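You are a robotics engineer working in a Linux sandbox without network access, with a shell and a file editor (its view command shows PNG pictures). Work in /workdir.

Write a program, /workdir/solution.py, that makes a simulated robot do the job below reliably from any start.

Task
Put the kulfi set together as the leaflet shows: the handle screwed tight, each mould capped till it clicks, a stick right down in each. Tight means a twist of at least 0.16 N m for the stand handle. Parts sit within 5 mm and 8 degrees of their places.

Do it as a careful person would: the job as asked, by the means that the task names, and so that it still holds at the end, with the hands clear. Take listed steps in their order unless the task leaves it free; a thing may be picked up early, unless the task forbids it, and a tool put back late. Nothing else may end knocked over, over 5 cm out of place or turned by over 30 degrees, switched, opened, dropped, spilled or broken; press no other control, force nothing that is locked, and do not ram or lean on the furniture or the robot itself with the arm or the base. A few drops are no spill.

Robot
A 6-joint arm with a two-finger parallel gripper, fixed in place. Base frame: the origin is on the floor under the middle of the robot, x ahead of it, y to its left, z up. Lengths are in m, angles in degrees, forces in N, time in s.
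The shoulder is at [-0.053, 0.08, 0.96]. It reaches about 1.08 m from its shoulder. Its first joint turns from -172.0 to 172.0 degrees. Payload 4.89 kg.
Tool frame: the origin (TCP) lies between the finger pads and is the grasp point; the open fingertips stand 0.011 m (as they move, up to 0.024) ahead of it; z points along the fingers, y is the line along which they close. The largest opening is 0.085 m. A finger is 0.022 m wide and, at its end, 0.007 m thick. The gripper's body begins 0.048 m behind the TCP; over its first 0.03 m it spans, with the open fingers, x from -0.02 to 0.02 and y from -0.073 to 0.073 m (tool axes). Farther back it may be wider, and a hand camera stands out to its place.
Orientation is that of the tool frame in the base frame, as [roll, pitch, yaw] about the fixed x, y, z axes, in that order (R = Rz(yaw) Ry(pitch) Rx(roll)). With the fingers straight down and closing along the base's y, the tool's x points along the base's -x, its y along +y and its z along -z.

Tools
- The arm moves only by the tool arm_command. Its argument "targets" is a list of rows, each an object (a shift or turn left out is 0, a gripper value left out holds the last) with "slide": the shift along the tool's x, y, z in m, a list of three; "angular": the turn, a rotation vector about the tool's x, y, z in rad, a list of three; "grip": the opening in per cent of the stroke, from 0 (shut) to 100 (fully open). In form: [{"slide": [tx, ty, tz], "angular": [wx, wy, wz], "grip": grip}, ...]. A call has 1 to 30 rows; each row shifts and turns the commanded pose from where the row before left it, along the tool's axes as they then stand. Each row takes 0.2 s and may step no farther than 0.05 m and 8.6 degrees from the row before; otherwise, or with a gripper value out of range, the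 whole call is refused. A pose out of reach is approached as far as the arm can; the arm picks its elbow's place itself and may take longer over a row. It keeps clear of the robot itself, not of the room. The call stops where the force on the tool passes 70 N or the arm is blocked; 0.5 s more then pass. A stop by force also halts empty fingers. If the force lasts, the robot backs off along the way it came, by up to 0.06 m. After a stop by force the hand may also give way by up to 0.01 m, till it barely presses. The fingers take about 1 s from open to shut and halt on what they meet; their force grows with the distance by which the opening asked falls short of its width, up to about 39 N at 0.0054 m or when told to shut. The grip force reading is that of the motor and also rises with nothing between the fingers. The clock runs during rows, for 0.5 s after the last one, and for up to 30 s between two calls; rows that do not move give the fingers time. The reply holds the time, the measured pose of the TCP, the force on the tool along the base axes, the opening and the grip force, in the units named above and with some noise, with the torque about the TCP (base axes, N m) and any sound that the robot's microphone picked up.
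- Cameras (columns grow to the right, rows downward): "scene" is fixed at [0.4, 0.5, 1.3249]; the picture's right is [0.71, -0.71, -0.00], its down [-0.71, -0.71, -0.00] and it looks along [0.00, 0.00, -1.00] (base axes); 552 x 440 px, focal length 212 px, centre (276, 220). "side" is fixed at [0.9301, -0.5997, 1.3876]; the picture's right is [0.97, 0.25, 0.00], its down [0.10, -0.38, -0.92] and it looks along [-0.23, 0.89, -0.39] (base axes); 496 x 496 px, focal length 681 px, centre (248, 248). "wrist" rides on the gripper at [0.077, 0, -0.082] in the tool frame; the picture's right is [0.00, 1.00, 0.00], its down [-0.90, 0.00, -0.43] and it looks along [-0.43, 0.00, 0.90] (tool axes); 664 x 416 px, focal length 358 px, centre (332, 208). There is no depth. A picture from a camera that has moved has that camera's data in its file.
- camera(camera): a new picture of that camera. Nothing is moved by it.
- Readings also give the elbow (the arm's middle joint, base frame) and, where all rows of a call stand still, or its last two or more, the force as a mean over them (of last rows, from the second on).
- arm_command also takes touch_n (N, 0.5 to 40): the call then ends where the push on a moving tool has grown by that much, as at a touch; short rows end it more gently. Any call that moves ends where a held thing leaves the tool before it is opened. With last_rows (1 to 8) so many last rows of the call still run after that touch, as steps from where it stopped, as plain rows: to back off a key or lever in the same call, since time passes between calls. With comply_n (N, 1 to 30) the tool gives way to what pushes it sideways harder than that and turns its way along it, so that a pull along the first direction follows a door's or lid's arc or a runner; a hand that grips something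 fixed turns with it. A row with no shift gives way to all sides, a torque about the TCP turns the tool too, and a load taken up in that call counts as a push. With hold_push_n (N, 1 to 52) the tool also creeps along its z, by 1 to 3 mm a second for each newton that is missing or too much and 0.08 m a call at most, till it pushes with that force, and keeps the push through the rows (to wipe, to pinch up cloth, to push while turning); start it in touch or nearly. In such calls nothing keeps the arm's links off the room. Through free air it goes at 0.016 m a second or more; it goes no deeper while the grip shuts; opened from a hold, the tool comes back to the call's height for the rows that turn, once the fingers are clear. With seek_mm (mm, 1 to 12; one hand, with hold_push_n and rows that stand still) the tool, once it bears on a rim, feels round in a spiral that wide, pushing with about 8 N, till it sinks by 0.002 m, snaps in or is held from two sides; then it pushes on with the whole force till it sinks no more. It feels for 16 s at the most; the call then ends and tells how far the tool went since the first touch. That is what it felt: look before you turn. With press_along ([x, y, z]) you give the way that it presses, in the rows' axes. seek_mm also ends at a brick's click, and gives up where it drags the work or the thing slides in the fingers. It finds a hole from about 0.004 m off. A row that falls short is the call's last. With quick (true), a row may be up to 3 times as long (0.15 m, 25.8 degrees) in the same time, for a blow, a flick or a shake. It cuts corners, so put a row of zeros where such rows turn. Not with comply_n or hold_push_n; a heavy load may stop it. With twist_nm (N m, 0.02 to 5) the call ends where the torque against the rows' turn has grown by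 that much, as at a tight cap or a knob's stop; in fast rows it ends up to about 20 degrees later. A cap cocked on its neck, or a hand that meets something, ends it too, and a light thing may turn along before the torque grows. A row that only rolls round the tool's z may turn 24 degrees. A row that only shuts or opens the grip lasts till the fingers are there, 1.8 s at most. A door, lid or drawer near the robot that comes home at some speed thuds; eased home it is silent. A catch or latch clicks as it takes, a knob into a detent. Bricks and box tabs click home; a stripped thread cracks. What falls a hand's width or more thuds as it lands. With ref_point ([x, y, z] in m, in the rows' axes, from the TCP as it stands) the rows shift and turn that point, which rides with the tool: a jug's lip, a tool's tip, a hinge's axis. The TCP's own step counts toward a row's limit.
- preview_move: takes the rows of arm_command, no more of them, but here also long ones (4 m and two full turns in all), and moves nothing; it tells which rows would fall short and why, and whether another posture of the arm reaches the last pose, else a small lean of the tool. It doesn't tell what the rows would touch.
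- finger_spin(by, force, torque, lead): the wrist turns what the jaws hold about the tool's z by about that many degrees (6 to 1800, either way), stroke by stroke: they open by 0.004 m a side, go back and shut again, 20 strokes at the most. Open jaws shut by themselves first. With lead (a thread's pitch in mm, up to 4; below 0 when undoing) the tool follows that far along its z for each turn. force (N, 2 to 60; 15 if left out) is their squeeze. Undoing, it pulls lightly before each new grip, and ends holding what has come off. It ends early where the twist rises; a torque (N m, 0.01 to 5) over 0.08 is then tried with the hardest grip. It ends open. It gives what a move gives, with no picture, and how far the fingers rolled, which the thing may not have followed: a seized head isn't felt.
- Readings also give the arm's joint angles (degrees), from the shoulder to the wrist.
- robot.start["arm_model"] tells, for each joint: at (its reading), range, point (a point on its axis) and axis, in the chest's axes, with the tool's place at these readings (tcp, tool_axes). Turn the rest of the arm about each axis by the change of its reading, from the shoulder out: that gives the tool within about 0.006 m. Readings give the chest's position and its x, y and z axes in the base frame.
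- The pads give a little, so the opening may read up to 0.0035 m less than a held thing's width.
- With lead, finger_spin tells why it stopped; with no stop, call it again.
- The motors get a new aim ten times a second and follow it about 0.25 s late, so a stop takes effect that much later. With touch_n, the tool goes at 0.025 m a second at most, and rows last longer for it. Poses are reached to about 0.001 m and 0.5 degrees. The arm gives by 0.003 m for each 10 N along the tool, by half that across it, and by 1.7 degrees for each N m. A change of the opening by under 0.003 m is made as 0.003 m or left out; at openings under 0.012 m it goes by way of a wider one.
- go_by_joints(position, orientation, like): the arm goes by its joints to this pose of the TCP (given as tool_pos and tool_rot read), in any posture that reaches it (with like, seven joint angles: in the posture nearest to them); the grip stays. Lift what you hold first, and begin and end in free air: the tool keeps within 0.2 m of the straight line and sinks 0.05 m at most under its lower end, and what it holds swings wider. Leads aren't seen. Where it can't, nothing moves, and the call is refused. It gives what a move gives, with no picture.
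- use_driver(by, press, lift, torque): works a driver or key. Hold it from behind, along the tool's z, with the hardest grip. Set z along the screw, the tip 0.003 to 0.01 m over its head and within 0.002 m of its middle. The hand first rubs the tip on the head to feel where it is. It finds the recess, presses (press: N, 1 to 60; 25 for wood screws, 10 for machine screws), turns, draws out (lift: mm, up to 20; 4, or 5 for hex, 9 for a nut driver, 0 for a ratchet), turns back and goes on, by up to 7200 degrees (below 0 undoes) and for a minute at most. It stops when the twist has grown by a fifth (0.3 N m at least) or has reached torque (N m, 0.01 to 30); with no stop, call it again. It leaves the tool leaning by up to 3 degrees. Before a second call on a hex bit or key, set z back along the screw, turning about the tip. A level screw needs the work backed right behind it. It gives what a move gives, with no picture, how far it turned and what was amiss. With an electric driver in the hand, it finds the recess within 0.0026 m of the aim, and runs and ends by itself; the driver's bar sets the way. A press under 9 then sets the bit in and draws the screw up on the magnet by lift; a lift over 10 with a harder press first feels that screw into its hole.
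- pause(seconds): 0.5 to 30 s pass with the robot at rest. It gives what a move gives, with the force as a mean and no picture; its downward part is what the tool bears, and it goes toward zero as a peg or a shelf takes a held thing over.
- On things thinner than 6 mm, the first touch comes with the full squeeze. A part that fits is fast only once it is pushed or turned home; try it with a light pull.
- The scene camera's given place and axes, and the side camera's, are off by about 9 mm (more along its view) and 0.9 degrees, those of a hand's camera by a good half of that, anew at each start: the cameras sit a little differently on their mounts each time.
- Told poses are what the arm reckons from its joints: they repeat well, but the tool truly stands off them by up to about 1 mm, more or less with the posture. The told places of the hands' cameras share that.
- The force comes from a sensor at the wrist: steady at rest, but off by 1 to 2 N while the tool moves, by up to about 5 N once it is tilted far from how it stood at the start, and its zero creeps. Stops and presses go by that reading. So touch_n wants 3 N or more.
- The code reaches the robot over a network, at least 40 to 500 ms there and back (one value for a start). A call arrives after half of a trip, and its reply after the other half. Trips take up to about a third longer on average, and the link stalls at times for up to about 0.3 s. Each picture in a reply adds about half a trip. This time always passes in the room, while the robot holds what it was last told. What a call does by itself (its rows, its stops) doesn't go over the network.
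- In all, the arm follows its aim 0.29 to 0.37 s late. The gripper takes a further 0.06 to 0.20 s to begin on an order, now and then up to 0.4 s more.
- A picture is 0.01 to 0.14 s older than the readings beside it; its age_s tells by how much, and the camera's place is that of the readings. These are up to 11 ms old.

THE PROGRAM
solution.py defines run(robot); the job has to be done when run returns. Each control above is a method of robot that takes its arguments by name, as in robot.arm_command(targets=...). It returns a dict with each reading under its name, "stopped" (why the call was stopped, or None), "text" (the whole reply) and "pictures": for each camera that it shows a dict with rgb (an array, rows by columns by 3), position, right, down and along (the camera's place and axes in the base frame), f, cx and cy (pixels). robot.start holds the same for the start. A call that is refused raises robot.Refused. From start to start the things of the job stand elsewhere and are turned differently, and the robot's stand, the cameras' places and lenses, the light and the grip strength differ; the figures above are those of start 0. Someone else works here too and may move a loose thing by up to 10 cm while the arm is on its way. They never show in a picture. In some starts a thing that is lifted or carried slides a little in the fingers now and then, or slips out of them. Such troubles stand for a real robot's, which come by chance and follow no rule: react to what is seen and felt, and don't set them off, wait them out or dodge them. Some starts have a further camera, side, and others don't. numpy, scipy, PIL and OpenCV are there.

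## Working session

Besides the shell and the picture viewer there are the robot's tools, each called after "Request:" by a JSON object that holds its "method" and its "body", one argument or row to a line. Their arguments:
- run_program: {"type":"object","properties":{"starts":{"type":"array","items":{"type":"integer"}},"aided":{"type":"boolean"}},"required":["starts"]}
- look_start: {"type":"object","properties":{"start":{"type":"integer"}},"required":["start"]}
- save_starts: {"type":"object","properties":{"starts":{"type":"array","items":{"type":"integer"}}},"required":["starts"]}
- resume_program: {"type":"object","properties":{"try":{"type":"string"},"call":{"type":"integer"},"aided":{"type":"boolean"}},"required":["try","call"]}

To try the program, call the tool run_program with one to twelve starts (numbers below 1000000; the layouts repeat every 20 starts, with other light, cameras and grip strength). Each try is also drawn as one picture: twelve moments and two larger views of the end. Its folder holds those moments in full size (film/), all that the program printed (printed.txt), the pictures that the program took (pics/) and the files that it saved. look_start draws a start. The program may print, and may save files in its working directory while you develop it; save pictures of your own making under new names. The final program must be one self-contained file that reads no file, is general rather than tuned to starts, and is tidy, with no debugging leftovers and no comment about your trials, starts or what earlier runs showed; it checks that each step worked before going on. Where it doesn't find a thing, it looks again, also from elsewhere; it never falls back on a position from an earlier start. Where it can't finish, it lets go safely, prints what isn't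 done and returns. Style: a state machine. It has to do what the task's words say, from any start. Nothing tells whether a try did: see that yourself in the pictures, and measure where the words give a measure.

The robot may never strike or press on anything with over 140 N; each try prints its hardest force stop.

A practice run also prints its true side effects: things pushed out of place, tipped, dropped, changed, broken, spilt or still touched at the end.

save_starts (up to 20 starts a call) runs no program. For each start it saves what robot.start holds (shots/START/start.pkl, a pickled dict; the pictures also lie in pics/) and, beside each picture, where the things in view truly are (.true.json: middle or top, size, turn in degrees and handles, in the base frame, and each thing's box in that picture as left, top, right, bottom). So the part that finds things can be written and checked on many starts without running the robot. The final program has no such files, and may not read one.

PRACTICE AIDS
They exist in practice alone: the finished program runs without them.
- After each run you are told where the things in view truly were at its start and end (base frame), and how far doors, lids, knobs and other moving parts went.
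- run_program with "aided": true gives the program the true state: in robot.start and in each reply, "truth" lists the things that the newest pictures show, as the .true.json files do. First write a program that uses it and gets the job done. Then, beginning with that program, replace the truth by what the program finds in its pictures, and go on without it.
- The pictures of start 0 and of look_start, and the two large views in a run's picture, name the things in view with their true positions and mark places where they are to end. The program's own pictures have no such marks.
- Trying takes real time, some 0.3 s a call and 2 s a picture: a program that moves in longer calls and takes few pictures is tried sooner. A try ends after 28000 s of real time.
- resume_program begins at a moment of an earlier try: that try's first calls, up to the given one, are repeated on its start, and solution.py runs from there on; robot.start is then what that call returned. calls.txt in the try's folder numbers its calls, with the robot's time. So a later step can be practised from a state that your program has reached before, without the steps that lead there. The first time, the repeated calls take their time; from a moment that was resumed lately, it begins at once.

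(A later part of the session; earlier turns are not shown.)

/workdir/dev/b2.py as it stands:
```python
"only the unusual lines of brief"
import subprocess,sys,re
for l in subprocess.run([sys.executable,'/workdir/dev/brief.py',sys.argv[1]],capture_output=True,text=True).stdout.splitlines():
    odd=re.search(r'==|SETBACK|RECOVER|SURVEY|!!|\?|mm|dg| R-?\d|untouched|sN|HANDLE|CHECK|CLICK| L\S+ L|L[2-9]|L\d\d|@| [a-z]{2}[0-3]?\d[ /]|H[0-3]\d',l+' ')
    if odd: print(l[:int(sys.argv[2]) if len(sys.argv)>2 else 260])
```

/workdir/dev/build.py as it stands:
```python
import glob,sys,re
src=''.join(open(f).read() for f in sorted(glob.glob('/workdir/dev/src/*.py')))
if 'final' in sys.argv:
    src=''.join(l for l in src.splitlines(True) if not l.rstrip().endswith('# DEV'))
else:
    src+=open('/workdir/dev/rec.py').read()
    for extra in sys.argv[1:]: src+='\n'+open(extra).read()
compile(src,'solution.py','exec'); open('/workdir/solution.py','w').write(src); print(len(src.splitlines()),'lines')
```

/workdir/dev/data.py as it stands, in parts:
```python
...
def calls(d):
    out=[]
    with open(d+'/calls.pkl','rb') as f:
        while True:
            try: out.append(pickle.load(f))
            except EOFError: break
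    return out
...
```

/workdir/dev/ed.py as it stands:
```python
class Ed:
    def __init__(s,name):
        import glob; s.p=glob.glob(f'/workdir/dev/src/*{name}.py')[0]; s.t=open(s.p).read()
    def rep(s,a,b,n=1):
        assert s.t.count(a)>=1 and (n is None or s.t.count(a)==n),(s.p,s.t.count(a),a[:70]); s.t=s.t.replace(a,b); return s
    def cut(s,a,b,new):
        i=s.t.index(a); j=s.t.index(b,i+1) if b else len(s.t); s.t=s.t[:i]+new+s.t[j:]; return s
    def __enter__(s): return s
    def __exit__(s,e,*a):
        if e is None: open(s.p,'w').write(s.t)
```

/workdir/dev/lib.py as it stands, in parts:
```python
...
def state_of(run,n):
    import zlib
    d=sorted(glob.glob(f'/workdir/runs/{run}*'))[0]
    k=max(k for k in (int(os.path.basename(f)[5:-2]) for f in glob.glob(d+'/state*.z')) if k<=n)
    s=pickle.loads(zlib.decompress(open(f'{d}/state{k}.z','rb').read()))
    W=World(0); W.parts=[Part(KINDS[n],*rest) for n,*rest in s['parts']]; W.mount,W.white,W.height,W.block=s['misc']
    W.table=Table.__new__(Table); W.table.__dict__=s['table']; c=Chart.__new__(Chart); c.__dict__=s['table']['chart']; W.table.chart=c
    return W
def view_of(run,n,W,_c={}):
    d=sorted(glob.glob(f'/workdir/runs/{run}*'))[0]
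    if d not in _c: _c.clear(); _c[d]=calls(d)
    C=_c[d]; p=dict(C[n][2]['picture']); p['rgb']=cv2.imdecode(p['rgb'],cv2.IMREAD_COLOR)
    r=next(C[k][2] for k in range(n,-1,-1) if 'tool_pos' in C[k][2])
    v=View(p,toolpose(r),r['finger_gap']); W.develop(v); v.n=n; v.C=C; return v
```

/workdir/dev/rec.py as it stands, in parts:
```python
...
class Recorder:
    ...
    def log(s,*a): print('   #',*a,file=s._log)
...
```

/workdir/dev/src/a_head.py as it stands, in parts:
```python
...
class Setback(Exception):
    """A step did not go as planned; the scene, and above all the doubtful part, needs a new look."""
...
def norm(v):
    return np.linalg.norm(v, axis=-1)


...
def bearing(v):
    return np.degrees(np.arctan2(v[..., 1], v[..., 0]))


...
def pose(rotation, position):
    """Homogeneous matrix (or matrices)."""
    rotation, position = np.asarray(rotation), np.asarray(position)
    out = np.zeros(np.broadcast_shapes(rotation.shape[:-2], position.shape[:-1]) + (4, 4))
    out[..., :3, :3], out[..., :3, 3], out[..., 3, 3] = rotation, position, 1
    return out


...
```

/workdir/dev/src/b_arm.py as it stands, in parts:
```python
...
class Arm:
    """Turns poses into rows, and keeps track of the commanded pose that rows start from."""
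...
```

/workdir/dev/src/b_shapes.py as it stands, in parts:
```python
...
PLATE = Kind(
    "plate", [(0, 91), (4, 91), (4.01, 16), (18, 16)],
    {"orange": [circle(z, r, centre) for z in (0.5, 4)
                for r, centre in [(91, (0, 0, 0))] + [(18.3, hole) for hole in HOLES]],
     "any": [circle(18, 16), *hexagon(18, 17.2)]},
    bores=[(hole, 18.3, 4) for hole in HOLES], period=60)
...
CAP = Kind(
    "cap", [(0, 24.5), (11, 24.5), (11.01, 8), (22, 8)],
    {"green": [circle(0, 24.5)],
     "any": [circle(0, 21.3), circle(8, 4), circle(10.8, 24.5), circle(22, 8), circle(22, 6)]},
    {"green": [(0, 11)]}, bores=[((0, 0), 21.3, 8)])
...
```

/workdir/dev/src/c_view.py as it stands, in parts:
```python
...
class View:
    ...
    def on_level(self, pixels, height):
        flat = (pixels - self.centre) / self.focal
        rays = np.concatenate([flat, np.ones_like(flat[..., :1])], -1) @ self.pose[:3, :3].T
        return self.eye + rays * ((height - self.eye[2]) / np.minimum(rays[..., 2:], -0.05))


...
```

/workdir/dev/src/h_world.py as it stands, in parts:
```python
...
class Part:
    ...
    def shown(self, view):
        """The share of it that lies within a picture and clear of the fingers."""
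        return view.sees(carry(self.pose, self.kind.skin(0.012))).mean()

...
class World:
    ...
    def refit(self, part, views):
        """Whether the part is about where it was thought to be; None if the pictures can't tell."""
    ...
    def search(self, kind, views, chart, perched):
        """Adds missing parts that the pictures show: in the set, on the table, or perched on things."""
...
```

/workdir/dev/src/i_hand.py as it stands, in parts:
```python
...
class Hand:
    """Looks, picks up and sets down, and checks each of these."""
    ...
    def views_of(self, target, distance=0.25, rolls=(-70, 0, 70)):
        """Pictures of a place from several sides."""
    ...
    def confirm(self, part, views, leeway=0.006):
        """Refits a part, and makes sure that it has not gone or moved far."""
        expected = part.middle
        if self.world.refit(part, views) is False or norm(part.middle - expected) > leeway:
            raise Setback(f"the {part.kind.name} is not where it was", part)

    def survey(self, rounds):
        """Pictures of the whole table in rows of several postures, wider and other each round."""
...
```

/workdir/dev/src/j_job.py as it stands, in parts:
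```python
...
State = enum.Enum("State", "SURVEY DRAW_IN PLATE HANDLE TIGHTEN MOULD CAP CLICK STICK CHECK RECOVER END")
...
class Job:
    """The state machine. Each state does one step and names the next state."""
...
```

View /workdir/v/s.png

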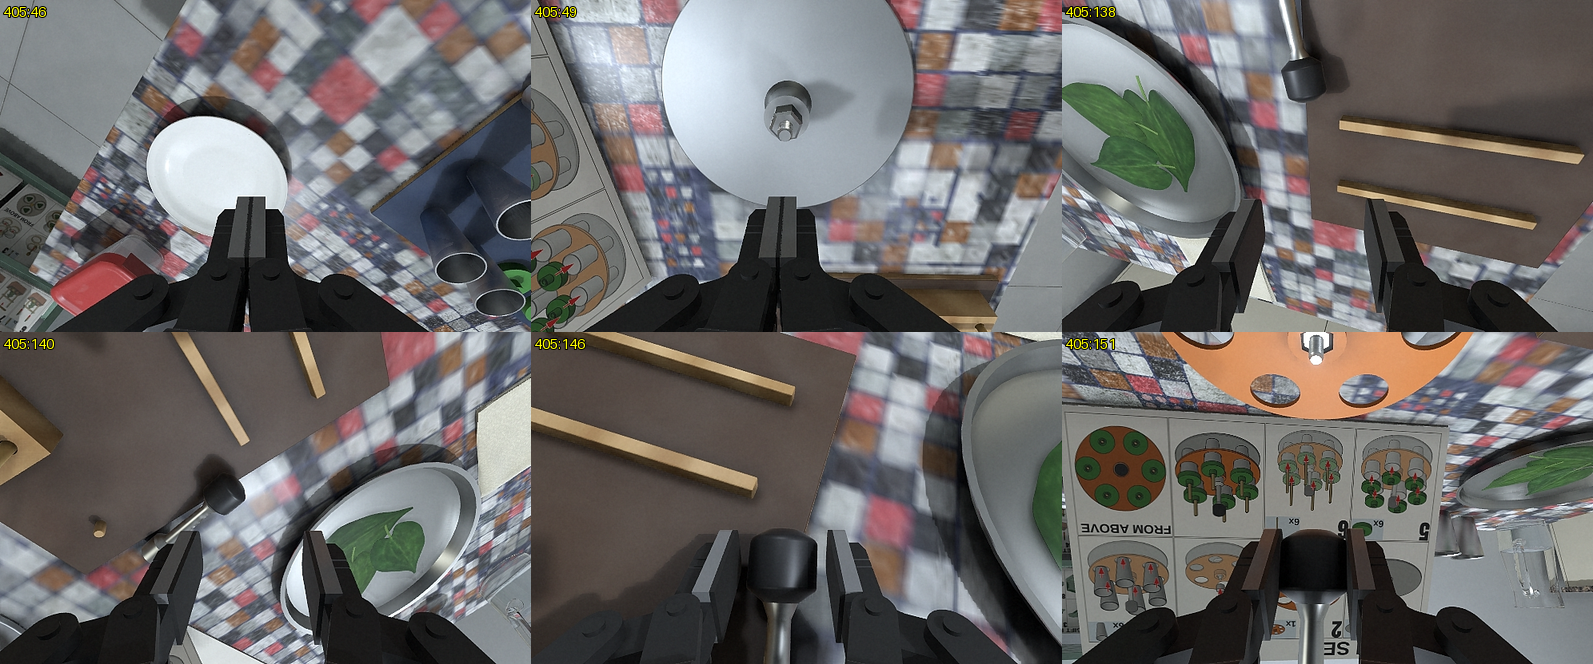

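```bash
cd /workdir/dev; cat > t50.py <<'E'
import glob,re,collections,numpy as np
H=collections.defaultdict(list)
for f in sorted(glob.glob('/workdir/runs/0[12]*/log.txt')):
    t=open(f).read()
    for k,s in re.findall(r'# held (\w+) \[([^\]]*)\]',t): H[k].append((round(max(map(float,s.split())),2),f.split('/')[3]))
for k,v in H.items(): print(k,len(v),sorted(v)[:7])
seen=set()
for f in sorted(glob.glob('/workdir/runs/02*/log.txt'))[::-1]:
    t=open(f).read(); m=re.search(r'busy \[([^\]]*)\] \[([^\]]*)\]',t); n=int(f.split('start')[1][:3])
    if not m or n%20 in seen: continue
    seen.add(n%20); b=np.array(m[1].split(),float); v=np.array(m[2].split(),float)
    P=np.array([[float(x) for x in p.split(',')[:2]] for p in re.findall(r'array\(\[([^\]]*)\]',t.split('STATE PLATE')[0])]); a=np.degrees(np.arctan2(P[:,1]-.08,P[:,0]+.053))
    o=np.argsort(b); print(n,'parts',round(a.min()),round(a.max()),'bearings',round(b.min()),round(b.max()),np.round(v[o]/v.max(),2))
E
python t50.py
```

```text
plate 52 [(0.22, '021_start301'), (0.23, '021_start301'), (0.55, '021_start301'), (0.6, '019_start194'), (0.6, '019_start199'), (0.6, '025_start317'), (0.6, '028_start415')]
handle 67 [(0.2, '029_start405'), (0.21, '029_start405'), (0.29, '029_start405'), (0.29, '029_start405'), (0.39, '021_start303'), (0.41, '019_start194'), (0.41, '025_start317')]
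mould 281 [(0.44, '018_start175'), (0.45, '021_start301'), (0.47, '028_start415'), (0.49, '018_start177'), (0.49, '020_start200'), (0.51, '027_start414'), (0.52, '026_start339')]
cap 246 [(0.33, '019_start191'), (0.35, '019_start191'), (0.36, '019_start191'), (0.36, '019_start191'), (0.36, '019_start191'), (0.39, '019_start191'), (0.39, '019_start191')]
stick 193 [(0.57, '018_start175'), (0.58, '018_start177'), (0.58, '024_start205'), (0.58, '029_start406'), (0.6, '020_start200'), (0.6, '020_start205'), (0.6, '028_start415')]
406 parts 14 78 bearings -10 98 [0.44 0.57 1.   0.94 0.94 0.76 0.55]
405 parts 22 88 bearings -2 106 [0.36 0.36 1.   0.79 0.74 0.49 0.33]
404 parts 13 75 bearings -11 97 [0.32 0.42 1.   0.81 0.69 0.67 0.44]
402 parts 22 79 bearings -7 101 [0.49 0.6  1.   0.93 0.8  0.66 0.61]
400 parts 10 71 bearings -22 86 [0.38 0.45 0.9  0.99 1.   0.69 0.54]
416 parts 11 66 bearings -18 90 [0.54 0.56 0.76 0.9  1.   0.79 0.57]
415 parts 10 70 bearings -20 88 [0.45 0.48 0.74 0.84 1.   0.78 0.53]
412 parts 15 82 bearings -6 102 [0.38 0.55 1.   0.97 0.94 0.59 0.41]
411 parts 9 69 bearings -17 91 [0.46 0.53 1.   0.9  0.89 0.84 0.62]
410 parts 11 78 bearings -15 93 [0.36 0.45 0.97 0.91 1.   0.67 0.52]
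414 parts 17 76 bearings -10 98 [0.28 0.38 1.   0.71 0.74 0.57 0.38]
409 parts 16 88 bearings -9 99 [0.28 0.43 1.   0.73 0.69 0.62 0.41]
407 parts 16 82 bearings -5 103 [0.35 0.45 1.   0.73 0.81 0.61 0.39]
403 parts 19 83 bearings -6 102 [0.41 0.58 1.   0.96 0.96 0.72 0.53]
401 parts 14 76 bearings -10 98 [0.38 0.48 1.   0.89 0.82 0.55 0.42]
339 parts 10 79 bearings -11 97 [0.39 0.61 1.   0.75 0.88 0.68 0.46]
317 parts 9 67 bearings -15 93 [0.36 0.49 1.   0.99 0.89 0.67 0.44]
308 parts 21 81 bearings -9 99 [0.39 0.49 1.   0.9  0.86 0.64 0.52]
```

```bash
cd /workdir/dev; export OMP_NUM_THREADS=1; cat > t51.py <<'E'
from lib import *
for run,n in (('027_start409',46),('029_start405',54)):
    W=state_of(run,n); C=calls('/workdir/runs/'+run); base=np.array([-.053,.08,0])
    V=[view_of(run,k,W) for k in range(1,40) if C[k][0]=='camera']
    W2=state_of(run,126 if n==46 else 135); 
    P=Part(PLATE,pose(np.eye(3),[-0.019,0.909,0.772] if n==46 else [-0.023,0.965,0.772]))
    for v in V:
        c=v.on_level(v.centre,W.height); print(round(bearing(v.tool[:3,3]-base)),round(bearing(c-base)),round(norm((c-base)[:2]),2),round(P.shown(v),2),end=' | ')
    print()
E
python t51.py
```

```text
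87 89 0.62 0.01 | 67 70 0.66 0.76 | 49 51 0.71 0.24 | 32 34 0.75 0.0 | 16 17 0.79 0.0 | 1 2 0.82 0.0 | -14 -14 0.84 0.0 | 22 31 0.82 0.0 | 32 41 0.8 0.0 | 43 52 0.77 0.0 | 53 64 0.74 0.02 | 65 75 0.72 0.02 | 71 67 0.77 0.47 | 60 56 0.8 0.03 | 49 45 0.82 0.0 | 38 35 0.85 0.0 | 28 25 0.87 0.0 | 18 15 0.89 0.0 | 
96 99 0.62 0.17 | 75 78 0.65 0.16 | 56 59 0.69 0.94 | 39 42 0.74 0.0 | 23 25 0.78 0.0 | 7 9 0.81 0.0 | -8 -7 0.84 0.0 | 29 39 0.8 0.0 | 35 45 0.78 0.0 | 41 51 0.77 0.0 | 47 58 0.75 0.0 | 54 65 0.74 0.02 | 60 55 0.8 0.0 | 53 48 0.82 0.0 | 45 41 0.83 0.0 | 39 34 0.85 0.0 | 32 28 0.87 0.0 | 25 21 0.88 0.0 | 
```

```bash
cd /workdir/dev; cat > e51.py <<'E'
from ed import Ed
with Ed('world') as e:
    e.rep('scores.max() < 0.25','scores.max() < 0.31')
with Ed('hand') as e:
    e.cut('    def confirm(','    def survey(','''    def confirm(self, part, views, leeway=0.006):
        """Refits a part and makes sure that it has not gone or moved far; tells whether it was plain to see."""
        expected = part.middle
        seen = self.world.refit(part, views)
        if seen is False or norm(part.middle - expected) > leeway:
            raise Setback(f"the {part.kind.name} is not where it was", part)
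        return bool(seen)

''')
with Ed('job') as e:
    e.rep('''                hand.confirm(part, hand.views_of(part.middle, 0.22, (-60, 60)), 0.015)
''','''                self.study_lying(part)
''')
    e.rep('''    def recover(self):''','''    def study_lying(self, part):
        """Looks closely at a part that isn't upright; a poor fit has it sought anew, once."""
        plain = self.hand.confirm(part, self.hand.views_of(part.middle, 0.22, (-60, 60)), 0.015)
        if not plain and not self.tried[part.kind]:
            self.tried[part.kind] += 1
            raise Setback(f"it is unclear how the {part.kind.name} lies", part)

    def recover(self):''')
    e.rep('# grips and widths used since the last step that worked','# what was tried since the last step that worked')
E
python e51.py; python build.py
```

```text
2043 lines
```

Request:
{"method": "run_program", "body": {
  "starts": [408,413,417,418,419]
}}

```text
start 408: the program ran to its end; ended at 978 s after 480 calls; force stops 0; side effects: none; picture: runs/030_start408/film.png
truly, at the start (base frame, m): kulfi stand middle [0.51, 0.789, 0.796], turned -23.0 degrees; mould plate middle [0.095, 0.976, 0.782], turned 148.0 degrees; kulfi mould middle [0.651, 0.444, 0.805], turned -50.0 degrees; bamboo stick middle [0.246, 0.824, 0.83], turned -36.0 degrees; kulfi mould middle [0.706, 0.49, 0.805], turned -50.0 degrees; bamboo stick middle [0.27, 0.857, 0.83], turned -36.0 degrees; kulfi mould middle [0.773, 0.517, 0.805], turned 0.0 degrees; bamboo stick middle [0.293, 0.889, 0.83], turned -36.0 degrees; kulfi mould middle [0.683, 0.36, 0.805], turned -111.0 degrees; bamboo stick middle [0.277, 0.802, 0.83], turned -36.0 degrees; kulfi mould middle [0.756, 0.419, 0.805], turned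 -71.0 degrees; bamboo stick middle [0.301, 0.834, 0.83], turned -36.0 degrees; kulfi mould middle [0.819, 0.469, 0.805], turned 34.0 degrees; bamboo stick middle [0.324, 0.867, 0.83], turned -36.0 degrees; stand handle middle [0.307, 0.942, 0.781], turned -151.0 degrees; mould cap middle [0.556, 0.559, 0.779], turned -50.0 degrees
truly, at the end (base frame, m): kulfi stand middle [0.489, 0.752, 0.796], turned -26.0 degrees; mould plate middle [0.489, 0.752, 0.811], turned 94.0 degrees; kulfi mould middle [0.484, 0.818, 0.804], turned -10.0 degrees; bamboo stick middle [0.433, 0.713, 0.833], turned -52.0 degrees; kulfi mould middle [0.494, 0.685, 0.804], turned -24.0 degrees; bamboo stick middle [0.494, 0.685, 0.833], turned -58.0 degrees; kulfi mould middle [0.428, 0.78, 0.804], turned 29.0 degrees; bamboo stick middle [0.428, 0.779, 0.833], turned -56.0 degrees; kulfi mould middle [0.434, 0.713, 0.804], turned -94.0 degrees; bamboo stick middle [0.549, 0.723, 0.834], turned -60.0 degrees; kulfi mould middle [0.549, 0.724, 0.804], turned -79.0 degrees; bamboo stick middle [0.484, 0.817, 0.833], turned -38.0 degrees; kulfi mould middle [0.543, 0.788, 0.804], turned 70.0 degrees; bamboo stick middle [0.543, 0.787, 0.833], turned -44.0 degrees; stand handle middle [0.489, 0.752, 0.87], turned -146.0 degrees; mould cap middle [0.543, 0.788, 0.845], turned -28.0 degrees
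The kulfi set is put together.

start 413: the program ran to its end; ended at 906 s after 482 calls; force stops 0; side effects: none; picture: runs/030_start413/film.png
truly, at the start (base frame, m): kulfi stand middle [0.407, 0.657, 0.796], turned -142.0 degrees; mould plate middle [0.031, 0.909, 0.782], turned -135.0 degrees; kulfi mould middle [0.555, 0.361, 0.805], turned -45.0 degrees; bamboo stick middle [0.151, 0.735, 0.83], turned -49.0 degrees; kulfi mould middle [0.606, 0.412, 0.805], turned -45.0 degrees; bamboo stick middle [0.181, 0.761, 0.83], turned -49.0 degrees; kulfi mould middle [0.66, 0.478, 0.805], turned 80.0 degrees; bamboo stick middle [0.211, 0.787, 0.83], turned -49.0 degrees; kulfi mould middle [0.59, 0.285, 0.805], turned -158.0 degrees; bamboo stick middle [0.176, 0.706, 0.83], turned -49.0 degrees; kulfi mould middle [0.658, 0.36, 0.805], turned -45.0 degrees; bamboo stick middle [0.206, 0.732, 0.83], turned -49.0 degrees; kulfi mould middle [0.698, 0.422, 0.805], turned -139.0 degrees; bamboo stick middle [0.236, 0.759, 0.83], turned -49.0 degrees; stand handle middle [0.251, 0.803, 0.781], turned -51.0 degrees; mould cap middle [0.433, 0.436, 0.779], turned 133.0 degrees
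truly, at the end (base frame, m): kulfi stand middle [0.407, 0.657, 0.796], turned -142.0 degrees; mould plate middle [0.407, 0.657, 0.811], turned 157.0 degrees; kulfi mould middle [0.468, 0.631, 0.804], turned 48.0 degrees; bamboo stick middle [0.354, 0.615, 0.834], turned -56.0 degrees; kulfi mould middle [0.399, 0.721, 0.804], turned -91.0 degrees; bamboo stick middle [0.415, 0.59, 0.833], turned -72.0 degrees; kulfi mould middle [0.459, 0.697, 0.804], turned 177.0 degrees; bamboo stick middle [0.467, 0.63, 0.833], turned -97.0 degrees; kulfi mould middle [0.354, 0.616, 0.804], turned -105.0 degrees; bamboo stick middle [0.345, 0.682, 0.834], turned -123.0 degrees; kulfi mould middle [0.416, 0.591, 0.804], turned -6.0 degrees; bamboo stick middle [0.399, 0.721, 0.833], turned -66.0 degrees; kulfi mould middle [0.346, 0.683, 0.804], turned -145.0 degrees; bamboo stick middle [0.458, 0.697, 0.833], turned -63.0 degrees; stand handle middle [0.407, 0.657, 0.87], turned -150.0 degrees; mould cap middle [0.468, 0.631, 0.845], turned 115.0 degrees
cap: the cap is not where it was
The kulfi set is put together.

start 417: the program ran to its end; ended at 905 s after 474 calls; force stops 0; side effects: none; picture: runs/030_start417/film.png
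truly, at the start (base frame, m): kulfi stand middle [0.54, 0.635, 0.796], turned 31.0 degrees; mould plate middle [0.267, 0.849, 0.787], turned -150.0 degrees; kulfi mould middle [0.656, 0.276, 0.805], turned -30.0 degrees; bamboo stick middle [0.301, 0.674, 0.83], turned -45.0 degrees; kulfi mould middle [0.725, 0.348, 0.805], turned 54.0 degrees; bamboo stick middle [0.329, 0.702, 0.83], turned -45.0 degrees; kulfi mould middle [0.805, 0.428, 0.805], turned 154.0 degrees; bamboo stick middle [0.357, 0.731, 0.83], turned -45.0 degrees; kulfi mould middle [0.771, 0.216, 0.797], turned -123.0 degrees; bamboo stick middle [0.328, 0.647, 0.83], turned -45.0 degrees; kulfi mould middle [0.797, 0.314, 0.805], turned 65.0 degrees; bamboo stick middle [0.356, 0.676, 0.83], turned -45.0 degrees; kulfi mould middle [0.872, 0.417, 0.776], turned 142.0 degrees; bamboo stick middle [0.384, 0.704, 0.83], turned -45.0 degrees; stand handle middle [0.455, 0.79, 0.778], turned 72.0 degrees; mould cap middle [0.575, 0.419, 0.779], turned 125.0 degrees
truly, at the end (base frame, m): kulfi stand middle [0.54, 0.635, 0.796], turned 31.0 degrees; mould plate middle [0.54, 0.634, 0.811], turned -149.0 degrees; kulfi mould middle [0.483, 0.668, 0.804], turned -26.0 degrees; bamboo stick middle [0.483, 0.6, 0.833], turned -62.0 degrees; kulfi mould middle [0.539, 0.699, 0.804], turned -13.0 degrees; bamboo stick middle [0.539, 0.567, 0.833], turned -62.0 degrees; kulfi mould middle [0.598, 0.669, 0.804], turned -153.0 degrees; bamboo stick middle [0.597, 0.601, 0.833], turned -86.0 degrees; kulfi mould middle [0.597, 0.601, 0.804], turned -98.0 degrees; bamboo stick middle [0.483, 0.667, 0.833], turned -129.0 degrees; kulfi mould middle [0.483, 0.6, 0.804], turned -19.0 degrees; bamboo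 stick middle [0.539, 0.699, 0.834], turned -50.0 degrees; kulfi mould middle [0.54, 0.568, 0.804], turned -167.0 degrees; bamboo stick middle [0.597, 0.669, 0.833], turned -52.0 degrees; stand handle middle [0.54, 0.635, 0.87], turned -23.0 degrees; mould cap middle [0.597, 0.601, 0.845], turned 108.0 degrees
mould: the mould is not where it was
The kulfi set is put together.

start 418: the program ran to its end; ended at 976 s after 467 calls; force stops 0; side effects: none; picture: runs/030_start418/film.png
truly, at the start (base frame, m): kulfi stand middle [0.481, 0.657, 0.796], turned -50.0 degrees; mould plate middle [0.12, 0.838, 0.784], turned 176.0 degrees; kulfi mould middle [0.623, 0.286, 0.805], turned -43.0 degrees; bamboo stick middle [0.222, 0.659, 0.83], turned -46.0 degrees; kulfi mould middle [0.672, 0.339, 0.805], turned -43.0 degrees; bamboo stick middle [0.251, 0.687, 0.83], turned -46.0 degrees; kulfi mould middle [0.721, 0.391, 0.805], turned -43.0 degrees; bamboo stick middle [0.28, 0.715, 0.83], turned -46.0 degrees; kulfi mould middle [0.665, 0.221, 0.805], turned 165.0 degrees; bamboo stick middle [0.248, 0.632, 0.83], turned -46.0 degrees; kulfi mould middle [0.767, 0.276, 0.805], turned -103.0 degrees; bamboo stick middle [0.277, 0.66, 0.83], turned -46.0 degrees; kulfi mould middle [0.86, 0.364, 0.776], turned 146.0 degrees; bamboo stick middle [0.306, 0.687, 0.83], turned -46.0 degrees; stand handle middle [0.316, 0.738, 0.781], turned 125.0 degrees; mould cap middle [0.515, 0.387, 0.779], turned -43.0 degrees
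truly, at the end (base frame, m): kulfi stand middle [0.481, 0.657, 0.796], turned -50.0 degrees; mould plate middle [0.48, 0.658, 0.811], turned 130.0 degrees; kulfi mould middle [0.438, 0.708, 0.804], turned -54.0 degrees; bamboo stick middle [0.456, 0.595, 0.833], turned -66.0 degrees; kulfi mould middle [0.544, 0.669, 0.804], turned 97.0 degrees; bamboo stick middle [0.522, 0.606, 0.833], turned -31.0 degrees; kulfi mould middle [0.503, 0.72, 0.804], turned -128.0 degrees; bamboo stick middle [0.438, 0.707, 0.833], turned -25.0 degrees; kulfi mould middle [0.522, 0.607, 0.804], turned -130.0 degrees; bamboo stick middle [0.415, 0.645, 0.833], turned -101.0 degrees; kulfi mould middle [0.415, 0.646, 0.804], turned 8.0 degrees; bamboo stick middle [0.544, 0.668, 0.834], turned -60.0 degrees; kulfi mould middle [0.456, 0.595, 0.804], turned -36.0 degrees; bamboo stick middle [0.503, 0.719, 0.833], turned -54.0 degrees; stand handle middle [0.481, 0.657, 0.87], turned -1.0 degrees; mould cap middle [0.438, 0.708, 0.845], turned 25.0 degrees
mould: the mould is not where it was
The kulfi set is put together.

start 419: the program ran to its end; ended at 902 s after 419 calls; force stops 0; side effects: none; picture: runs/030_start419/film.png
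truly, at the start (base frame, m): kulfi stand middle [0.451, 0.592, 0.796], turned 41.0 degrees; mould plate middle [0.165, 0.876, 0.781], turned 47.0 degrees; kulfi mould middle [0.616, 0.259, 0.805], turned -57.0 degrees; bamboo stick middle [0.249, 0.649, 0.83], turned -43.0 degrees; kulfi mould middle [0.677, 0.338, 0.805], turned -52.0 degrees; bamboo stick middle [0.277, 0.678, 0.83], turned -43.0 degrees; kulfi mould middle [0.734, 0.382, 0.805], turned -52.0 degrees; bamboo stick middle [0.304, 0.707, 0.83], turned -43.0 degrees; kulfi mould middle [0.673, 0.206, 0.805], turned -59.0 degrees; bamboo stick middle [0.277, 0.622, 0.83], turned -43.0 degrees; kulfi mould middle [0.723, 0.258, 0.805], turned -140.0 degrees; bamboo stick middle [0.304, 0.651, 0.83], turned -43.0 degrees; kulfi mould middle [0.797, 0.322, 0.805], turned 80.0 degrees; bamboo stick middle [0.332, 0.681, 0.83], turned -43.0 degrees; stand handle middle [0.344, 0.801, 0.778], turned 169.0 degrees; mould cap middle [0.483, 0.403, 0.777], turned -146.0 degrees
truly, at the end (base frame, m): kulfi stand middle [0.451, 0.592, 0.796], turned 41.0 degrees; mould plate middle [0.451, 0.592, 0.811], turned -19.0 degrees; kulfi mould middle [0.512, 0.572, 0.804], turned 51.0 degrees; bamboo stick middle [0.401, 0.548, 0.833], turned -57.0 degrees; kulfi mould middle [0.501, 0.636, 0.804], turned 19.0 degrees; bamboo stick middle [0.462, 0.526, 0.833], turned -51.0 degrees; kulfi mould middle [0.438, 0.656, 0.804], turned -107.0 degrees; bamboo stick middle [0.388, 0.613, 0.833], turned -74.0 degrees; kulfi mould middle [0.401, 0.548, 0.804], turned -24.0 degrees; bamboo stick middle [0.511, 0.571, 0.834], turned -125.0 degrees; kulfi mould middle [0.388, 0.614, 0.804], turned -125.0 degrees;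 bamboo stick middle [0.437, 0.656, 0.833], turned -50.0 degrees; kulfi mould middle [0.462, 0.527, 0.804], turned 127.0 degrees; bamboo stick middle [0.501, 0.635, 0.833], turned -57.0 degrees; stand handle middle [0.451, 0.592, 0.87], turned -57.0 degrees; mould cap middle [0.501, 0.636, 0.845], turned -114.0 degrees
The kulfi set is put together.
```

```bash
cd /workdir/dev; python b2.py 030 230
```

```text
== 030_start408
0 SURVEY h0.7608 [stand 1:30] pl4/3 [plate 1:31] [handle 1:27@88] [mould 6:32,32,29,29,27,26] [cap 6:24,20,19,18,17,17] [stick 6:23,19,17,16,15,12]
89 HANDLE ha59/4 c11.9 sN w28 p110 t23>22 ha60 ha58 <home> H54 L0.1 mo81 [handle 1:19@87]
121 HANDLE ha50 c2.8 s0 w10 p45 t43>45 ha52 ha62 H54 pl78 L0.2 ha51
469 CHECK
== 030_start413
0 SURVEY h0.7603 [stand 1:23] pl4/7 [plate 1:26] [handle 1:16@88] [mould 6:26,26,25,25,25,25] [cap 6:20,18,17,17,17,16] [stick 6:17,16,15,15,13,13]
69 HANDLE ha50 c9.5 sN w0 p90 t18>18 ha40 ha45 pl68 st57 st50 st54 st51 st56 st50 ha16/3 [handle 1:25@85]
91 HANDLE ha45 c8.3 sN w22 p85 t12>3 ha53 ha52/2 H60 L-0.4 pl63 mo74 ca70 ca67 ca72 ca72 ha19/3 [handle 1:16@88,1@95]
120 HANDLE ha50 c2.7 s0 w10 p45 t43>45 ha48 ha50 H54 pl74 L-0.2 ha53
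309 CAP c0.8 s4 w16 p0 t1>0 ca4 <SETBACK the cap is not where it was>
312 RECOVER ca19/3 [cap 1:25]
471 CHECK
== 030_start417
0 SURVEY h0.7604 [stand 1:20] pl3/3 [plate 1:29] [handle 1:10@83,2@90] [mould 6:20,18,16,16,13,2@84] [cap 6:15,15,15,13,13,13] [stick 6:17,15,14,12,12,10]
46 PLATE c1.2 s0 w32 p0 t0>0 pl65 pl69 H55/2dg st73 L0.3 pl60
63 HANDLE ha39 c2.9 s0 w10 p60 t23>60 ha50 ha38 H40 pl58 L-0.4 ha55
99 MOULD mo54 c9.2 sN w42 p95 t10>11 mo45 mo57 H54 L-0.4 pl63 ca65 ca56 ca61/2 mo17 mo32/5 mo18/3 mo12 mo11/2 mo13/4 [mould 1:2@84]
197 MOULD c1.9 s0 w42 p30 t30>30 mo13 <SETBACK the mould is not where it was>
201 RECOVER [mould 1:15@83]
276 CAP c0.8 s2 w16 p0 t2>0 ca68 ca60 H59 mo67 L2.0 snap22 ca56
388 STICK c1.2 s2 w7 p5 t5>5 st58 st57 H74/2dg ca55 L-1.3 st62/2
465 CHECK
== 030_start418
0 SURVEY h0.7588 [stand 1:25] pl4 [plate 1:30] [handle 1:8@89] [mould 6:24,23,22,22,21,12@84] [cap 6:19,15,15,14,13,13] [stick 6:20,19,16,16,13,12]
67 HANDLE ha43/4 c8.3 sN w22 p85 t3>3 ha54 ha53 H62 L0.8 pl58 mo77 mo54 ca70 ca70 ca67 ca69 ha19/4 [handle 1:16@88,0@91]
97 HANDLE ha45 c2.9 s0 w10 p55 t34>55 ha47/2 ha44 H53 pl66 L-0.2 ha56
170 MOULD c0.9 s1 w42 p5 t5>5 mo7/5 <SETBACK the mould is not where it was>
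174 RECOVER [mould 1:19@83]
456 CHECK
== 030_start419
0 SURVEY h0.7587 [stand 1:28] pl4 [plate 1:32] [handle 1:18@82] [mould 6:30,29,28,28,26,26] [cap 6:26,21,20,20,19,17] [stick 6:24,23,18,18,16,15]
67 HANDLE ha45 c3.4 s0 w10 p70 t12>70 ha50 ha53 H46 pl72 L-0.1 ha45
409 CHECK
```

```bash
cd /workdir/dev; ls ../runs/030_start418/state1[3-7]*.z; awk '/^13[0-9] /{f=1} f' ../runs/030_start418/log.txt | grep -E "STATE|way|SETB" | head -8 | cut -c1-120; cat resume.txt.bak; cat > x4.py <<'E'
# dev experiment: log the true mould places after each move
_note=Arm.note; _seen=[]
def note(self,reply):
    _note(self,reply)
    if reply is not self.robot.start:
        r=self.robot._r.camera(camera='scene')
        for t in r.get('truth') or []:
            c=np.array(t['centre'])
            if 'kulfi mould' in t['name'] and not any(norm(c-s)<0.002 for s in _seen): _seen.append(c); LOG('TRUE',c,'tool',self.pose[:3,3])
Arm.note=note
_next=Job.next_state; _n=[0]
def next_state(self):
    _n[0]+=1
    return State.END if _n[0]>=2 else _next(self)
Job.next_state=next_state
PATIENCE=1
E
```

```text
../runs/030_start418/state131.z
../runs/030_start418/state153.z
../runs/030_start418/state170.z
../runs/030_start418/state174.z
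   # STATE MOULD
   # way mould [0.86  0.365 0.776] cost 6.227459018218298 slot 5 width 0.042 pitch 85.0 tilts [6.02633721059323, 84.9999
   # STATE MOULD
   # way mould [0.721 0.393 0.805] cost 0.9660505927829204 slot 2 width 0.042 pitch 4.999999999999919 tilts [4.977630803
   # STATE MOULD
   # way mould [0.672 0.34  0.805] cost 0.9198591834208274 slot 1 width 0.042 pitch 4.999999999999919 tilts [4.557770873
   # SETBACK the mould is not where it was
   # STATE RECOVER
{200:'/workdir/runs/020_start200/state348.z',202:'/workdir/runs/020_start202/state344.z',205:'/workdir/runs/020_start205/state355.z',206:'/workdir/runs/020_start206/state315.z'}
```

```bash
cd /workdir/dev; echo "{418:'/workdir/runs/030_start418/state153.z'}" > resume.txt; python build.py x4.py; sed -n '150,156p' ../runs/030_start418/calls.txt | cut -c1-100
```

```text
2060 lines
150 439.8 s arm_command
151 441.2 s arm_command
152 442.9 s arm_command
153 443.1 s camera
154 446.4 s arm_command
155 450.4 s arm_command
156 451.9 s arm_command
```

Request:
{"method": "resume_program", "body": {
  "try": "030_start418",
  "call": 153,
  "aided": true
}}

```text
start 418: the program ran to its end; ended at 492 s after 41 calls; force stops 0; side effects: none; picture: runs/031_start418/film.png
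truly, at the start (base frame, m): kulfi stand middle [0.481, 0.657, 0.796], turned -50.0 degrees; mould plate middle [0.12, 0.838, 0.784], turned 176.0 degrees; kulfi mould middle [0.623, 0.286, 0.805], turned -43.0 degrees; bamboo stick middle [0.222, 0.659, 0.83], turned -46.0 degrees; kulfi mould middle [0.672, 0.339, 0.805], turned -43.0 degrees; bamboo stick middle [0.251, 0.687, 0.83], turned -46.0 degrees; kulfi mould middle [0.721, 0.391, 0.805], turned -43.0 degrees; bamboo stick middle [0.28, 0.715, 0.83], turned -46.0 degrees; kulfi mould middle [0.665, 0.221, 0.805], turned 165.0 degrees; bamboo stick middle [0.248, 0.632, 0.83], turned -46.0 degrees; kulfi mould middle [0.767, 0.276, 0.805], turned -103.0 degrees; bamboo stick middle [0.277, 0.66, 0.83], turned -46.0 degrees; kulfi mould middle [0.86, 0.364, 0.776], turned 146.0 degrees; bamboo stick middle [0.306, 0.687, 0.83], turned -46.0 degrees; stand handle middle [0.316, 0.738, 0.781], turned 125.0 degrees; mould cap middle [0.515, 0.387, 0.779], turned -43.0 degrees
truly, at the end (base frame, m): kulfi stand middle [0.481, 0.657, 0.796], turned -50.0 degrees; mould plate middle [0.481, 0.658, 0.811], turned 130.0 degrees; kulfi mould middle [0.623, 0.286, 0.805], turned -43.0 degrees; bamboo stick middle [0.222, 0.659, 0.83], turned -46.0 degrees; kulfi mould middle [0.747, 0.349, 0.785], turned -80.0 degrees; bamboo stick middle [0.251, 0.687, 0.83], turned -46.0 degrees; kulfi mould middle [0.503, 0.72, 0.804], turned -129.0 degrees; bamboo stick middle [0.28, 0.715, 0.83], turned -46.0 degrees; kulfi mould middle [0.665, 0.221, 0.805], turned 165.0 degrees; bamboo stick middle [0.248, 0.632, 0.83], turned -46.0 degrees; kulfi mould middle [0.767, 0.276, 0.805], turned -103.0 degrees; bamboo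 stick middle [0.277, 0.66, 0.83], turned -46.0 degrees; kulfi mould middle [0.457, 0.597, 0.804], turned -36.0 degrees; bamboo stick middle [0.306, 0.687, 0.83], turned -46.0 degrees; stand handle middle [0.481, 0.657, 0.87], turned -1.0 degrees; mould cap middle [0.515, 0.387, 0.779], turned -43.0 degrees
mould: the mould is not where it was
Not done: mould, cap, stick
```

```bash
cd /workdir/runs; d=$(ls -d 031*); grep -vE "refit|held|offer|reached|lowered" $d/log.txt | cut -c1-120 | head -50
```

```text
   # STATE MOULD
   # way mould [0.721 0.393 0.805] cost 0.9660505927829204 slot 2 width 0.042 pitch 4.999999999999919 tilts [4.977630803
1 arm_command 3  [0.4632, 0.594, 0.9541] j6 7.7 F [-1.6, -1.7, 0.2] Mz -0.33 g 0.0517 0.1 t 446.3  
   # TRUE [0.623 0.286 0.805] tool [0.463 0.594 0.954]
   # TRUE [0.672 0.339 0.805] tool [0.463 0.594 0.954]
   # TRUE [0.721 0.391 0.805] tool [0.463 0.594 0.954]
   # TRUE [0.665 0.221 0.805] tool [0.463 0.594 0.954]
   # TRUE [0.767 0.276 0.805] tool [0.463 0.594 0.954]
   # TRUE [0.457 0.597 0.804] tool [0.463 0.594 0.954]
2 arm_command 16  [0.7167, 0.392, 0.955] j6 2.9 F [-0.3, -0.3, 0.4] Mz 0.0 g 0.0517 0.1 t 450.6  
3 arm_command 3  [0.7167, 0.3922, 0.8945] j6 2.9 F [-0.5, 0.2, 1.3] Mz 0.02 g 0.0517 0.1 t 452.4  
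4 camera 
5 arm_command 10 {'touch_n': 4} [0.7205, 0.3925, 0.8494] j6 2.8 F [-0.1, -0.2, 1.0] Mz 0.03 g 0.0517 0.1 t 455.9  
6 camera 
7 arm_command 1  [0.7205, 0.3925, 0.8496] j6 2.8 F [0.0, -0.5, 1.1] Mz 0.04 g 0.0416 32.2 t 458.9  
8 arm_command 3  [0.7206, 0.3925, 0.8693] j6 2.8 F [0.3, 0.4, 0.2] Mz -0.01 g 0.0416 32.2 t 460.7  
   # TRUE [0.721 0.392 0.825] tool [0.721 0.393 0.869]
9 arm_command 3  [0.7204, 0.3928, 0.9225] j6 2.8 F [-0.3, -0.1, 0.3] Mz -0.01 g 0.0416 32.2 t 462.5  
   # TRUE [0.721 0.392 0.879] tool [0.72  0.393 0.922]
10 arm_command 12  [0.5018, 0.7216, 0.922] j6 118.9 F [-0.6, -0.4, 0.2] Mz 0.02 g 0.0416 32.2 t 466.0  
   # TRUE [0.502 0.72  0.878] tool [0.502 0.722 0.922]
11 arm_command 2  [0.5023, 0.7215, 0.9068] j6 118.8 F [-0.6, -0.2, 1.1] Mz 0.04 g 0.0416 31.8 t 467.5  
   # TRUE [0.502 0.72  0.863] tool [0.502 0.722 0.907]
12 camera 
13 arm_command 2  [0.5029, 0.7209, 0.8936] j6 118.8 F [-0.7, -0.6, 0.3] Mz 0.03 g 0.0416 32.0 t 469.7  
   # TRUE [0.503 0.72  0.85 ] tool [0.503 0.721 0.894]
14 arm_command 12 {'touch_n': 5.0} [0.5027, 0.7211, 0.8484] j6 118.8 F [0.1, -0.2, 1.8] Mz 0.03 g 0.0416 32.4 t 473.0 st
   # TRUE [0.503 0.72  0.805] tool [0.503 0.721 0.848]
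15 arm_command 1  [0.5027, 0.7211, 0.8484] j6 118.8 F [0.1, -0.4, 1.2] Mz 0.02 g 0.0521 0.0 t 474.8  
16 arm_command 4  [0.5011, 0.7251, 0.8932] j6 119.0 F [-0.3, -0.9, 0.2] Mz 0.01 g 0.0521 0.1 t 476.7  
17 camera 
   # STATE MOULD
   # way mould [0.672 0.34  0.805] cost 0.9198889467574047 slot 1 width 0.042 pitch 4.999999999999919 tilts [4.557770873
18 arm_command 3  [0.5012, 0.7249, 0.9391] j6 119.0 F [0.2, -0.3, 0.3] Mz -0.02 g 0.0521 0.0 t 480.2  
19 arm_command 13  [0.6692, 0.3389, 0.9396] j6 -0.1 F [-0.2, 0.2, 1.1] Mz -0.02 g 0.0521 0.1 t 483.9  
20 arm_command 3  [0.6687, 0.3392, 0.8941] j6 0.0 F [-0.2, -0.7, 1.3] Mz 0.02 g 0.0521 0.0 t 485.6  
   # TRUE [0.747 0.349 0.785] tool [0.669 0.339 0.894]
21 camera 
   # SETBACK the mould is not where it was
22 arm_command 11  [0.6682, 0.3387, 1.0886] j6 -0.1 F [0.0, -0.1, 1.1] Mz -0.02 g 0.0521 0.0 t 489.5  
23 go_by_joint 0 {'position': [0.5405422623737335, 0.2676223048705669, 1.0887987233861822], 'orientation': [-180.0, 0.0,
```

```bash
cd /workdir/dev; rm -f resume.txt; for d in ../runs/02[789]* ../runs/030*; do echo -n "$(basename $d|cut -c10-):$(grep -o 'snap' $d/log.txt | wc -l)/$(grep -c -i 'crack' $d/log.txt) "; done; echo; grep -h finger_spin ../runs/030*/log.txt | cut -c1-330; cat > x5.py <<'E'
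# dev experiment: leave two caps unpressed so that CLICK runs; draw the stand in further
EASY_REACH=0.825
_press=Hand.press; _n=[0]
def press(self,done):
    if self.held and self.held.kind is CAP:
        _n[0]+=1
        if _n[0] in (1,3,4,6): return False
    return _press(self,done)
Hand.press=press
_next=Job.next_state
def next_state(self):
    s=_next(self)
    return State.END if s.name=='STICK' else s
Job.next_state=next_state
E
python build.py x5.py
```

```text
401:6/0 403:6/0 407:6/0 409:6/0 414:6/0 410:6/0 411:6/0 412:6/0 415:6/0 416:6/0 400:6/0 402:6/0 404:6/0 405:6/0 406:6/0 408:6/0 413:6/0 417:6/0 418:6/0 419:6/0 
149 finger_spin 0 {'by': 720, 'force': 15, 'torque': 0.25, 'lead': 1.25} [0.489, 0.7522, 0.9265] j6 0.0 F [0.0, 0.4, 0.5] Mz 0.0 g 0.0415 0.0 t 361.6  
150 finger_spin 0 {'by': 720, 'force': 15, 'torque': 0.25, 'lead': 1.25} [0.4895, 0.7525, 0.9248] j6 -7.9 F [0.2, 0.4, 0.4] Mz 0.02 g 0.0415 0.0 t 422.7 the twist at the wrist rose to the torque asked for 
148 finger_spin 0 {'by': 720, 'force': 15, 'torque': 0.25, 'lead': 1.25} [0.4072, 0.6569, 0.9244] j6 2.5 F [-0.8, -0.1, 0.2] Mz 0.02 g 0.0415 0.0 t 352.9  
149 finger_spin 0 {'by': 720, 'force': 15, 'torque': 0.25, 'lead': 1.25} [0.407, 0.6565, 0.9222] j6 -2.4 F [-0.8, 0.6, 0.3] Mz 0.05 g 0.0415 0.0 t 414.7 the twist at the wrist rose to the torque asked for 
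92 finger_spin 0 {'by': 720, 'force': 15, 'torque': 0.25, 'lead': 1.25} [0.5403, 0.6347, 0.9254] j6 0.0 F [0.0, -0.4, -0.2] Mz 0.0 g 0.0415 0.0 t 218.2  
93 finger_spin 0 {'by': 720, 'force': 15, 'torque': 0.25, 'lead': 1.25} [0.5403, 0.6345, 0.9241] j6 -0.3 F [0.9, 0.1, -0.1] Mz -0.01 g 0.0415 0.0 t 279.8 the twist at the wrist rose to the torque asked for 
124 finger_spin 0 {'by': 720, 'force': 15, 'torque': 0.25, 'lead': 1.25} [0.4806, 0.6582, 0.9258] j6 1.2 F [0.3, -0.5, 0.9] Mz 0.01 g 0.0416 0.0 t 325.4  
125 finger_spin 0 {'by': 720, 'force': 15, 'torque': 0.25, 'lead': 1.25} [0.4809, 0.6576, 0.9245] j6 -1.6 F [0.1, -0.4, 0.8] Mz 0.0 g 0.0416 0.0 t 387.4 the twist at the wrist rose to the torque asked for 
95 finger_spin 0 {'by': 720, 'force': 15, 'torque': 0.25, 'lead': 1.25} [0.4509, 0.5927, 0.9258] j6 -1.5 F [-0.6, -0.8, -2.0] Mz -0.02 g 0.0417 0.1 t 249.8  
96 finger_spin 0 {'by': 720, 'force': 15, 'torque': 0.25, 'lead': 1.25} [0.4512, 0.5928, 0.9234] j6 -6.7 F [-0.1, -0.7, -0.9] Mz -0.01 g 0.0417 0.0 t 313.9 the twist at the wrist rose to the torque asked for 
2058 lines
```

Request:
{"method": "run_program", "body": {
  "starts": [428,436]
}}

```text
start 428: the program ran to its end; ended at 887 s after 405 calls; force stops 0; side effects: none; picture: runs/032_start428/film.png
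truly, at the start (base frame, m): kulfi stand middle [0.51, 0.789, 0.796], turned -23.0 degrees; mould plate middle [0.095, 0.976, 0.782], turned 148.0 degrees; kulfi mould middle [0.651, 0.444, 0.805], turned -50.0 degrees; bamboo stick middle [0.246, 0.824, 0.83], turned -36.0 degrees; kulfi mould middle [0.706, 0.49, 0.805], turned -50.0 degrees; bamboo stick middle [0.27, 0.857, 0.83], turned -36.0 degrees; kulfi mould middle [0.773, 0.517, 0.805], turned 0.0 degrees; bamboo stick middle [0.293, 0.889, 0.83], turned -36.0 degrees; kulfi mould middle [0.683, 0.36, 0.805], turned -111.0 degrees; bamboo stick middle [0.277, 0.802, 0.83], turned -36.0 degrees; kulfi mould middle [0.756, 0.419, 0.805], turned -71.0 degrees; bamboo stick middle [0.301, 0.834, 0.83], turned -36.0 degrees; kulfi mould middle [0.819, 0.469, 0.805], turned 34.0 degrees; bamboo stick middle [0.324, 0.867, 0.83], turned -36.0 degrees; stand handle middle [0.307, 0.942, 0.781], turned -151.0 degrees; mould cap middle [0.556, 0.559, 0.779], turned -50.0 degrees
truly, at the end (base frame, m): kulfi stand middle [0.472, 0.721, 0.796], turned -24.0 degrees; mould plate middle [0.472, 0.722, 0.811], turned 96.0 degrees; kulfi mould middle [0.527, 0.761, 0.804], turned -69.0 degrees; bamboo stick middle [0.246, 0.824, 0.83], turned -36.0 degrees; kulfi mould middle [0.466, 0.787, 0.804], turned -20.0 degrees; bamboo stick middle [0.27, 0.857, 0.83], turned -36.0 degrees; kulfi mould middle [0.533, 0.695, 0.804], turned 114.0 degrees; bamboo stick middle [0.293, 0.889, 0.83], turned -36.0 degrees; kulfi mould middle [0.478, 0.656, 0.804], turned -71.0 degrees; bamboo stick middle [0.277, 0.802, 0.83], turned -36.0 degrees; kulfi mould middle [0.413, 0.749, 0.804], turned -78.0 degrees; bamboo stick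 middle [0.301, 0.834, 0.83], turned -36.0 degrees; kulfi mould middle [0.42, 0.683, 0.804], turned 47.0 degrees; bamboo stick middle [0.324, 0.867, 0.83], turned -36.0 degrees; stand handle middle [0.472, 0.721, 0.87], turned -143.0 degrees; mould cap middle [0.466, 0.787, 0.845], turned -20.0 degrees
Not done: stick

start 436: the program ran to its end; ended at 797 s after 418 calls; force stops 0; side effects: none; picture: runs/032_start436/film.png
truly, at the start (base frame, m): kulfi stand middle [0.584, 0.679, 0.796], turned -32.0 degrees; mould plate middle [0.311, 0.905, 0.787], turned -59.0 degrees; kulfi mould middle [0.749, 0.313, 0.805], turned -46.0 degrees; bamboo stick middle [0.337, 0.707, 0.83], turned -47.0 degrees; kulfi mould middle [0.801, 0.363, 0.805], turned -46.0 degrees; bamboo stick middle [0.366, 0.734, 0.83], turned -47.0 degrees; kulfi mould middle [0.852, 0.413, 0.805], turned -46.0 degrees; bamboo stick middle [0.395, 0.761, 0.83], turned -47.0 degrees; kulfi mould middle [0.779, 0.248, 0.805], turned 161.0 degrees; bamboo stick middle [0.363, 0.679, 0.83], turned -47.0 degrees; kulfi mould middle [0.858, 0.321, 0.805], turned -149.0 degrees; bamboo stick middle [0.392, 0.706, 0.83], turned -47.0 degrees; kulfi mould middle [0.904, 0.36, 0.805], turned -46.0 degrees; bamboo stick middle [0.421, 0.734, 0.83], turned -47.0 degrees; stand handle middle [0.432, 0.794, 0.781], turned -29.0 degrees; mould cap middle [0.59, 0.432, 0.776], turned 11.0 degrees
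truly, at the end (base frame, m): kulfi stand middle [0.58, 0.646, 0.796], turned -32.0 degrees; mould plate middle [0.581, 0.646, 0.811], turned -92.0 degrees; kulfi mould middle [0.636, 0.612, 0.804], turned 78.0 degrees; bamboo stick middle [0.337, 0.707, 0.83], turned -47.0 degrees; kulfi mould middle [0.585, 0.712, 0.804], turned -6.0 degrees; bamboo stick middle [0.366, 0.734, 0.83], turned -47.0 degrees; kulfi mould middle [0.641, 0.676, 0.804], turned 8.0 degrees; bamboo stick middle [0.395, 0.762, 0.83], turned -47.0 degrees; kulfi mould middle [0.523, 0.616, 0.804], turned 177.0 degrees; bamboo stick middle [0.363, 0.679, 0.83], turned -47.0 degrees; kulfi mould middle [0.525, 0.682, 0.804], turned -152.0 degrees; bamboo stick middle [0.392, 0.706, 0.83], turned -47.0 degrees; kulfi mould middle [0.578, 0.579, 0.804], turned -17.0 degrees; bamboo stick middle [0.421, 0.734, 0.83], turned -47.0 degrees; stand handle middle [0.58, 0.646, 0.87], turned -161.0 degrees; mould cap middle [0.636, 0.612, 0.845], turned 26.0 degrees
draw_in: the stand is not where it was
Not done: stick
```

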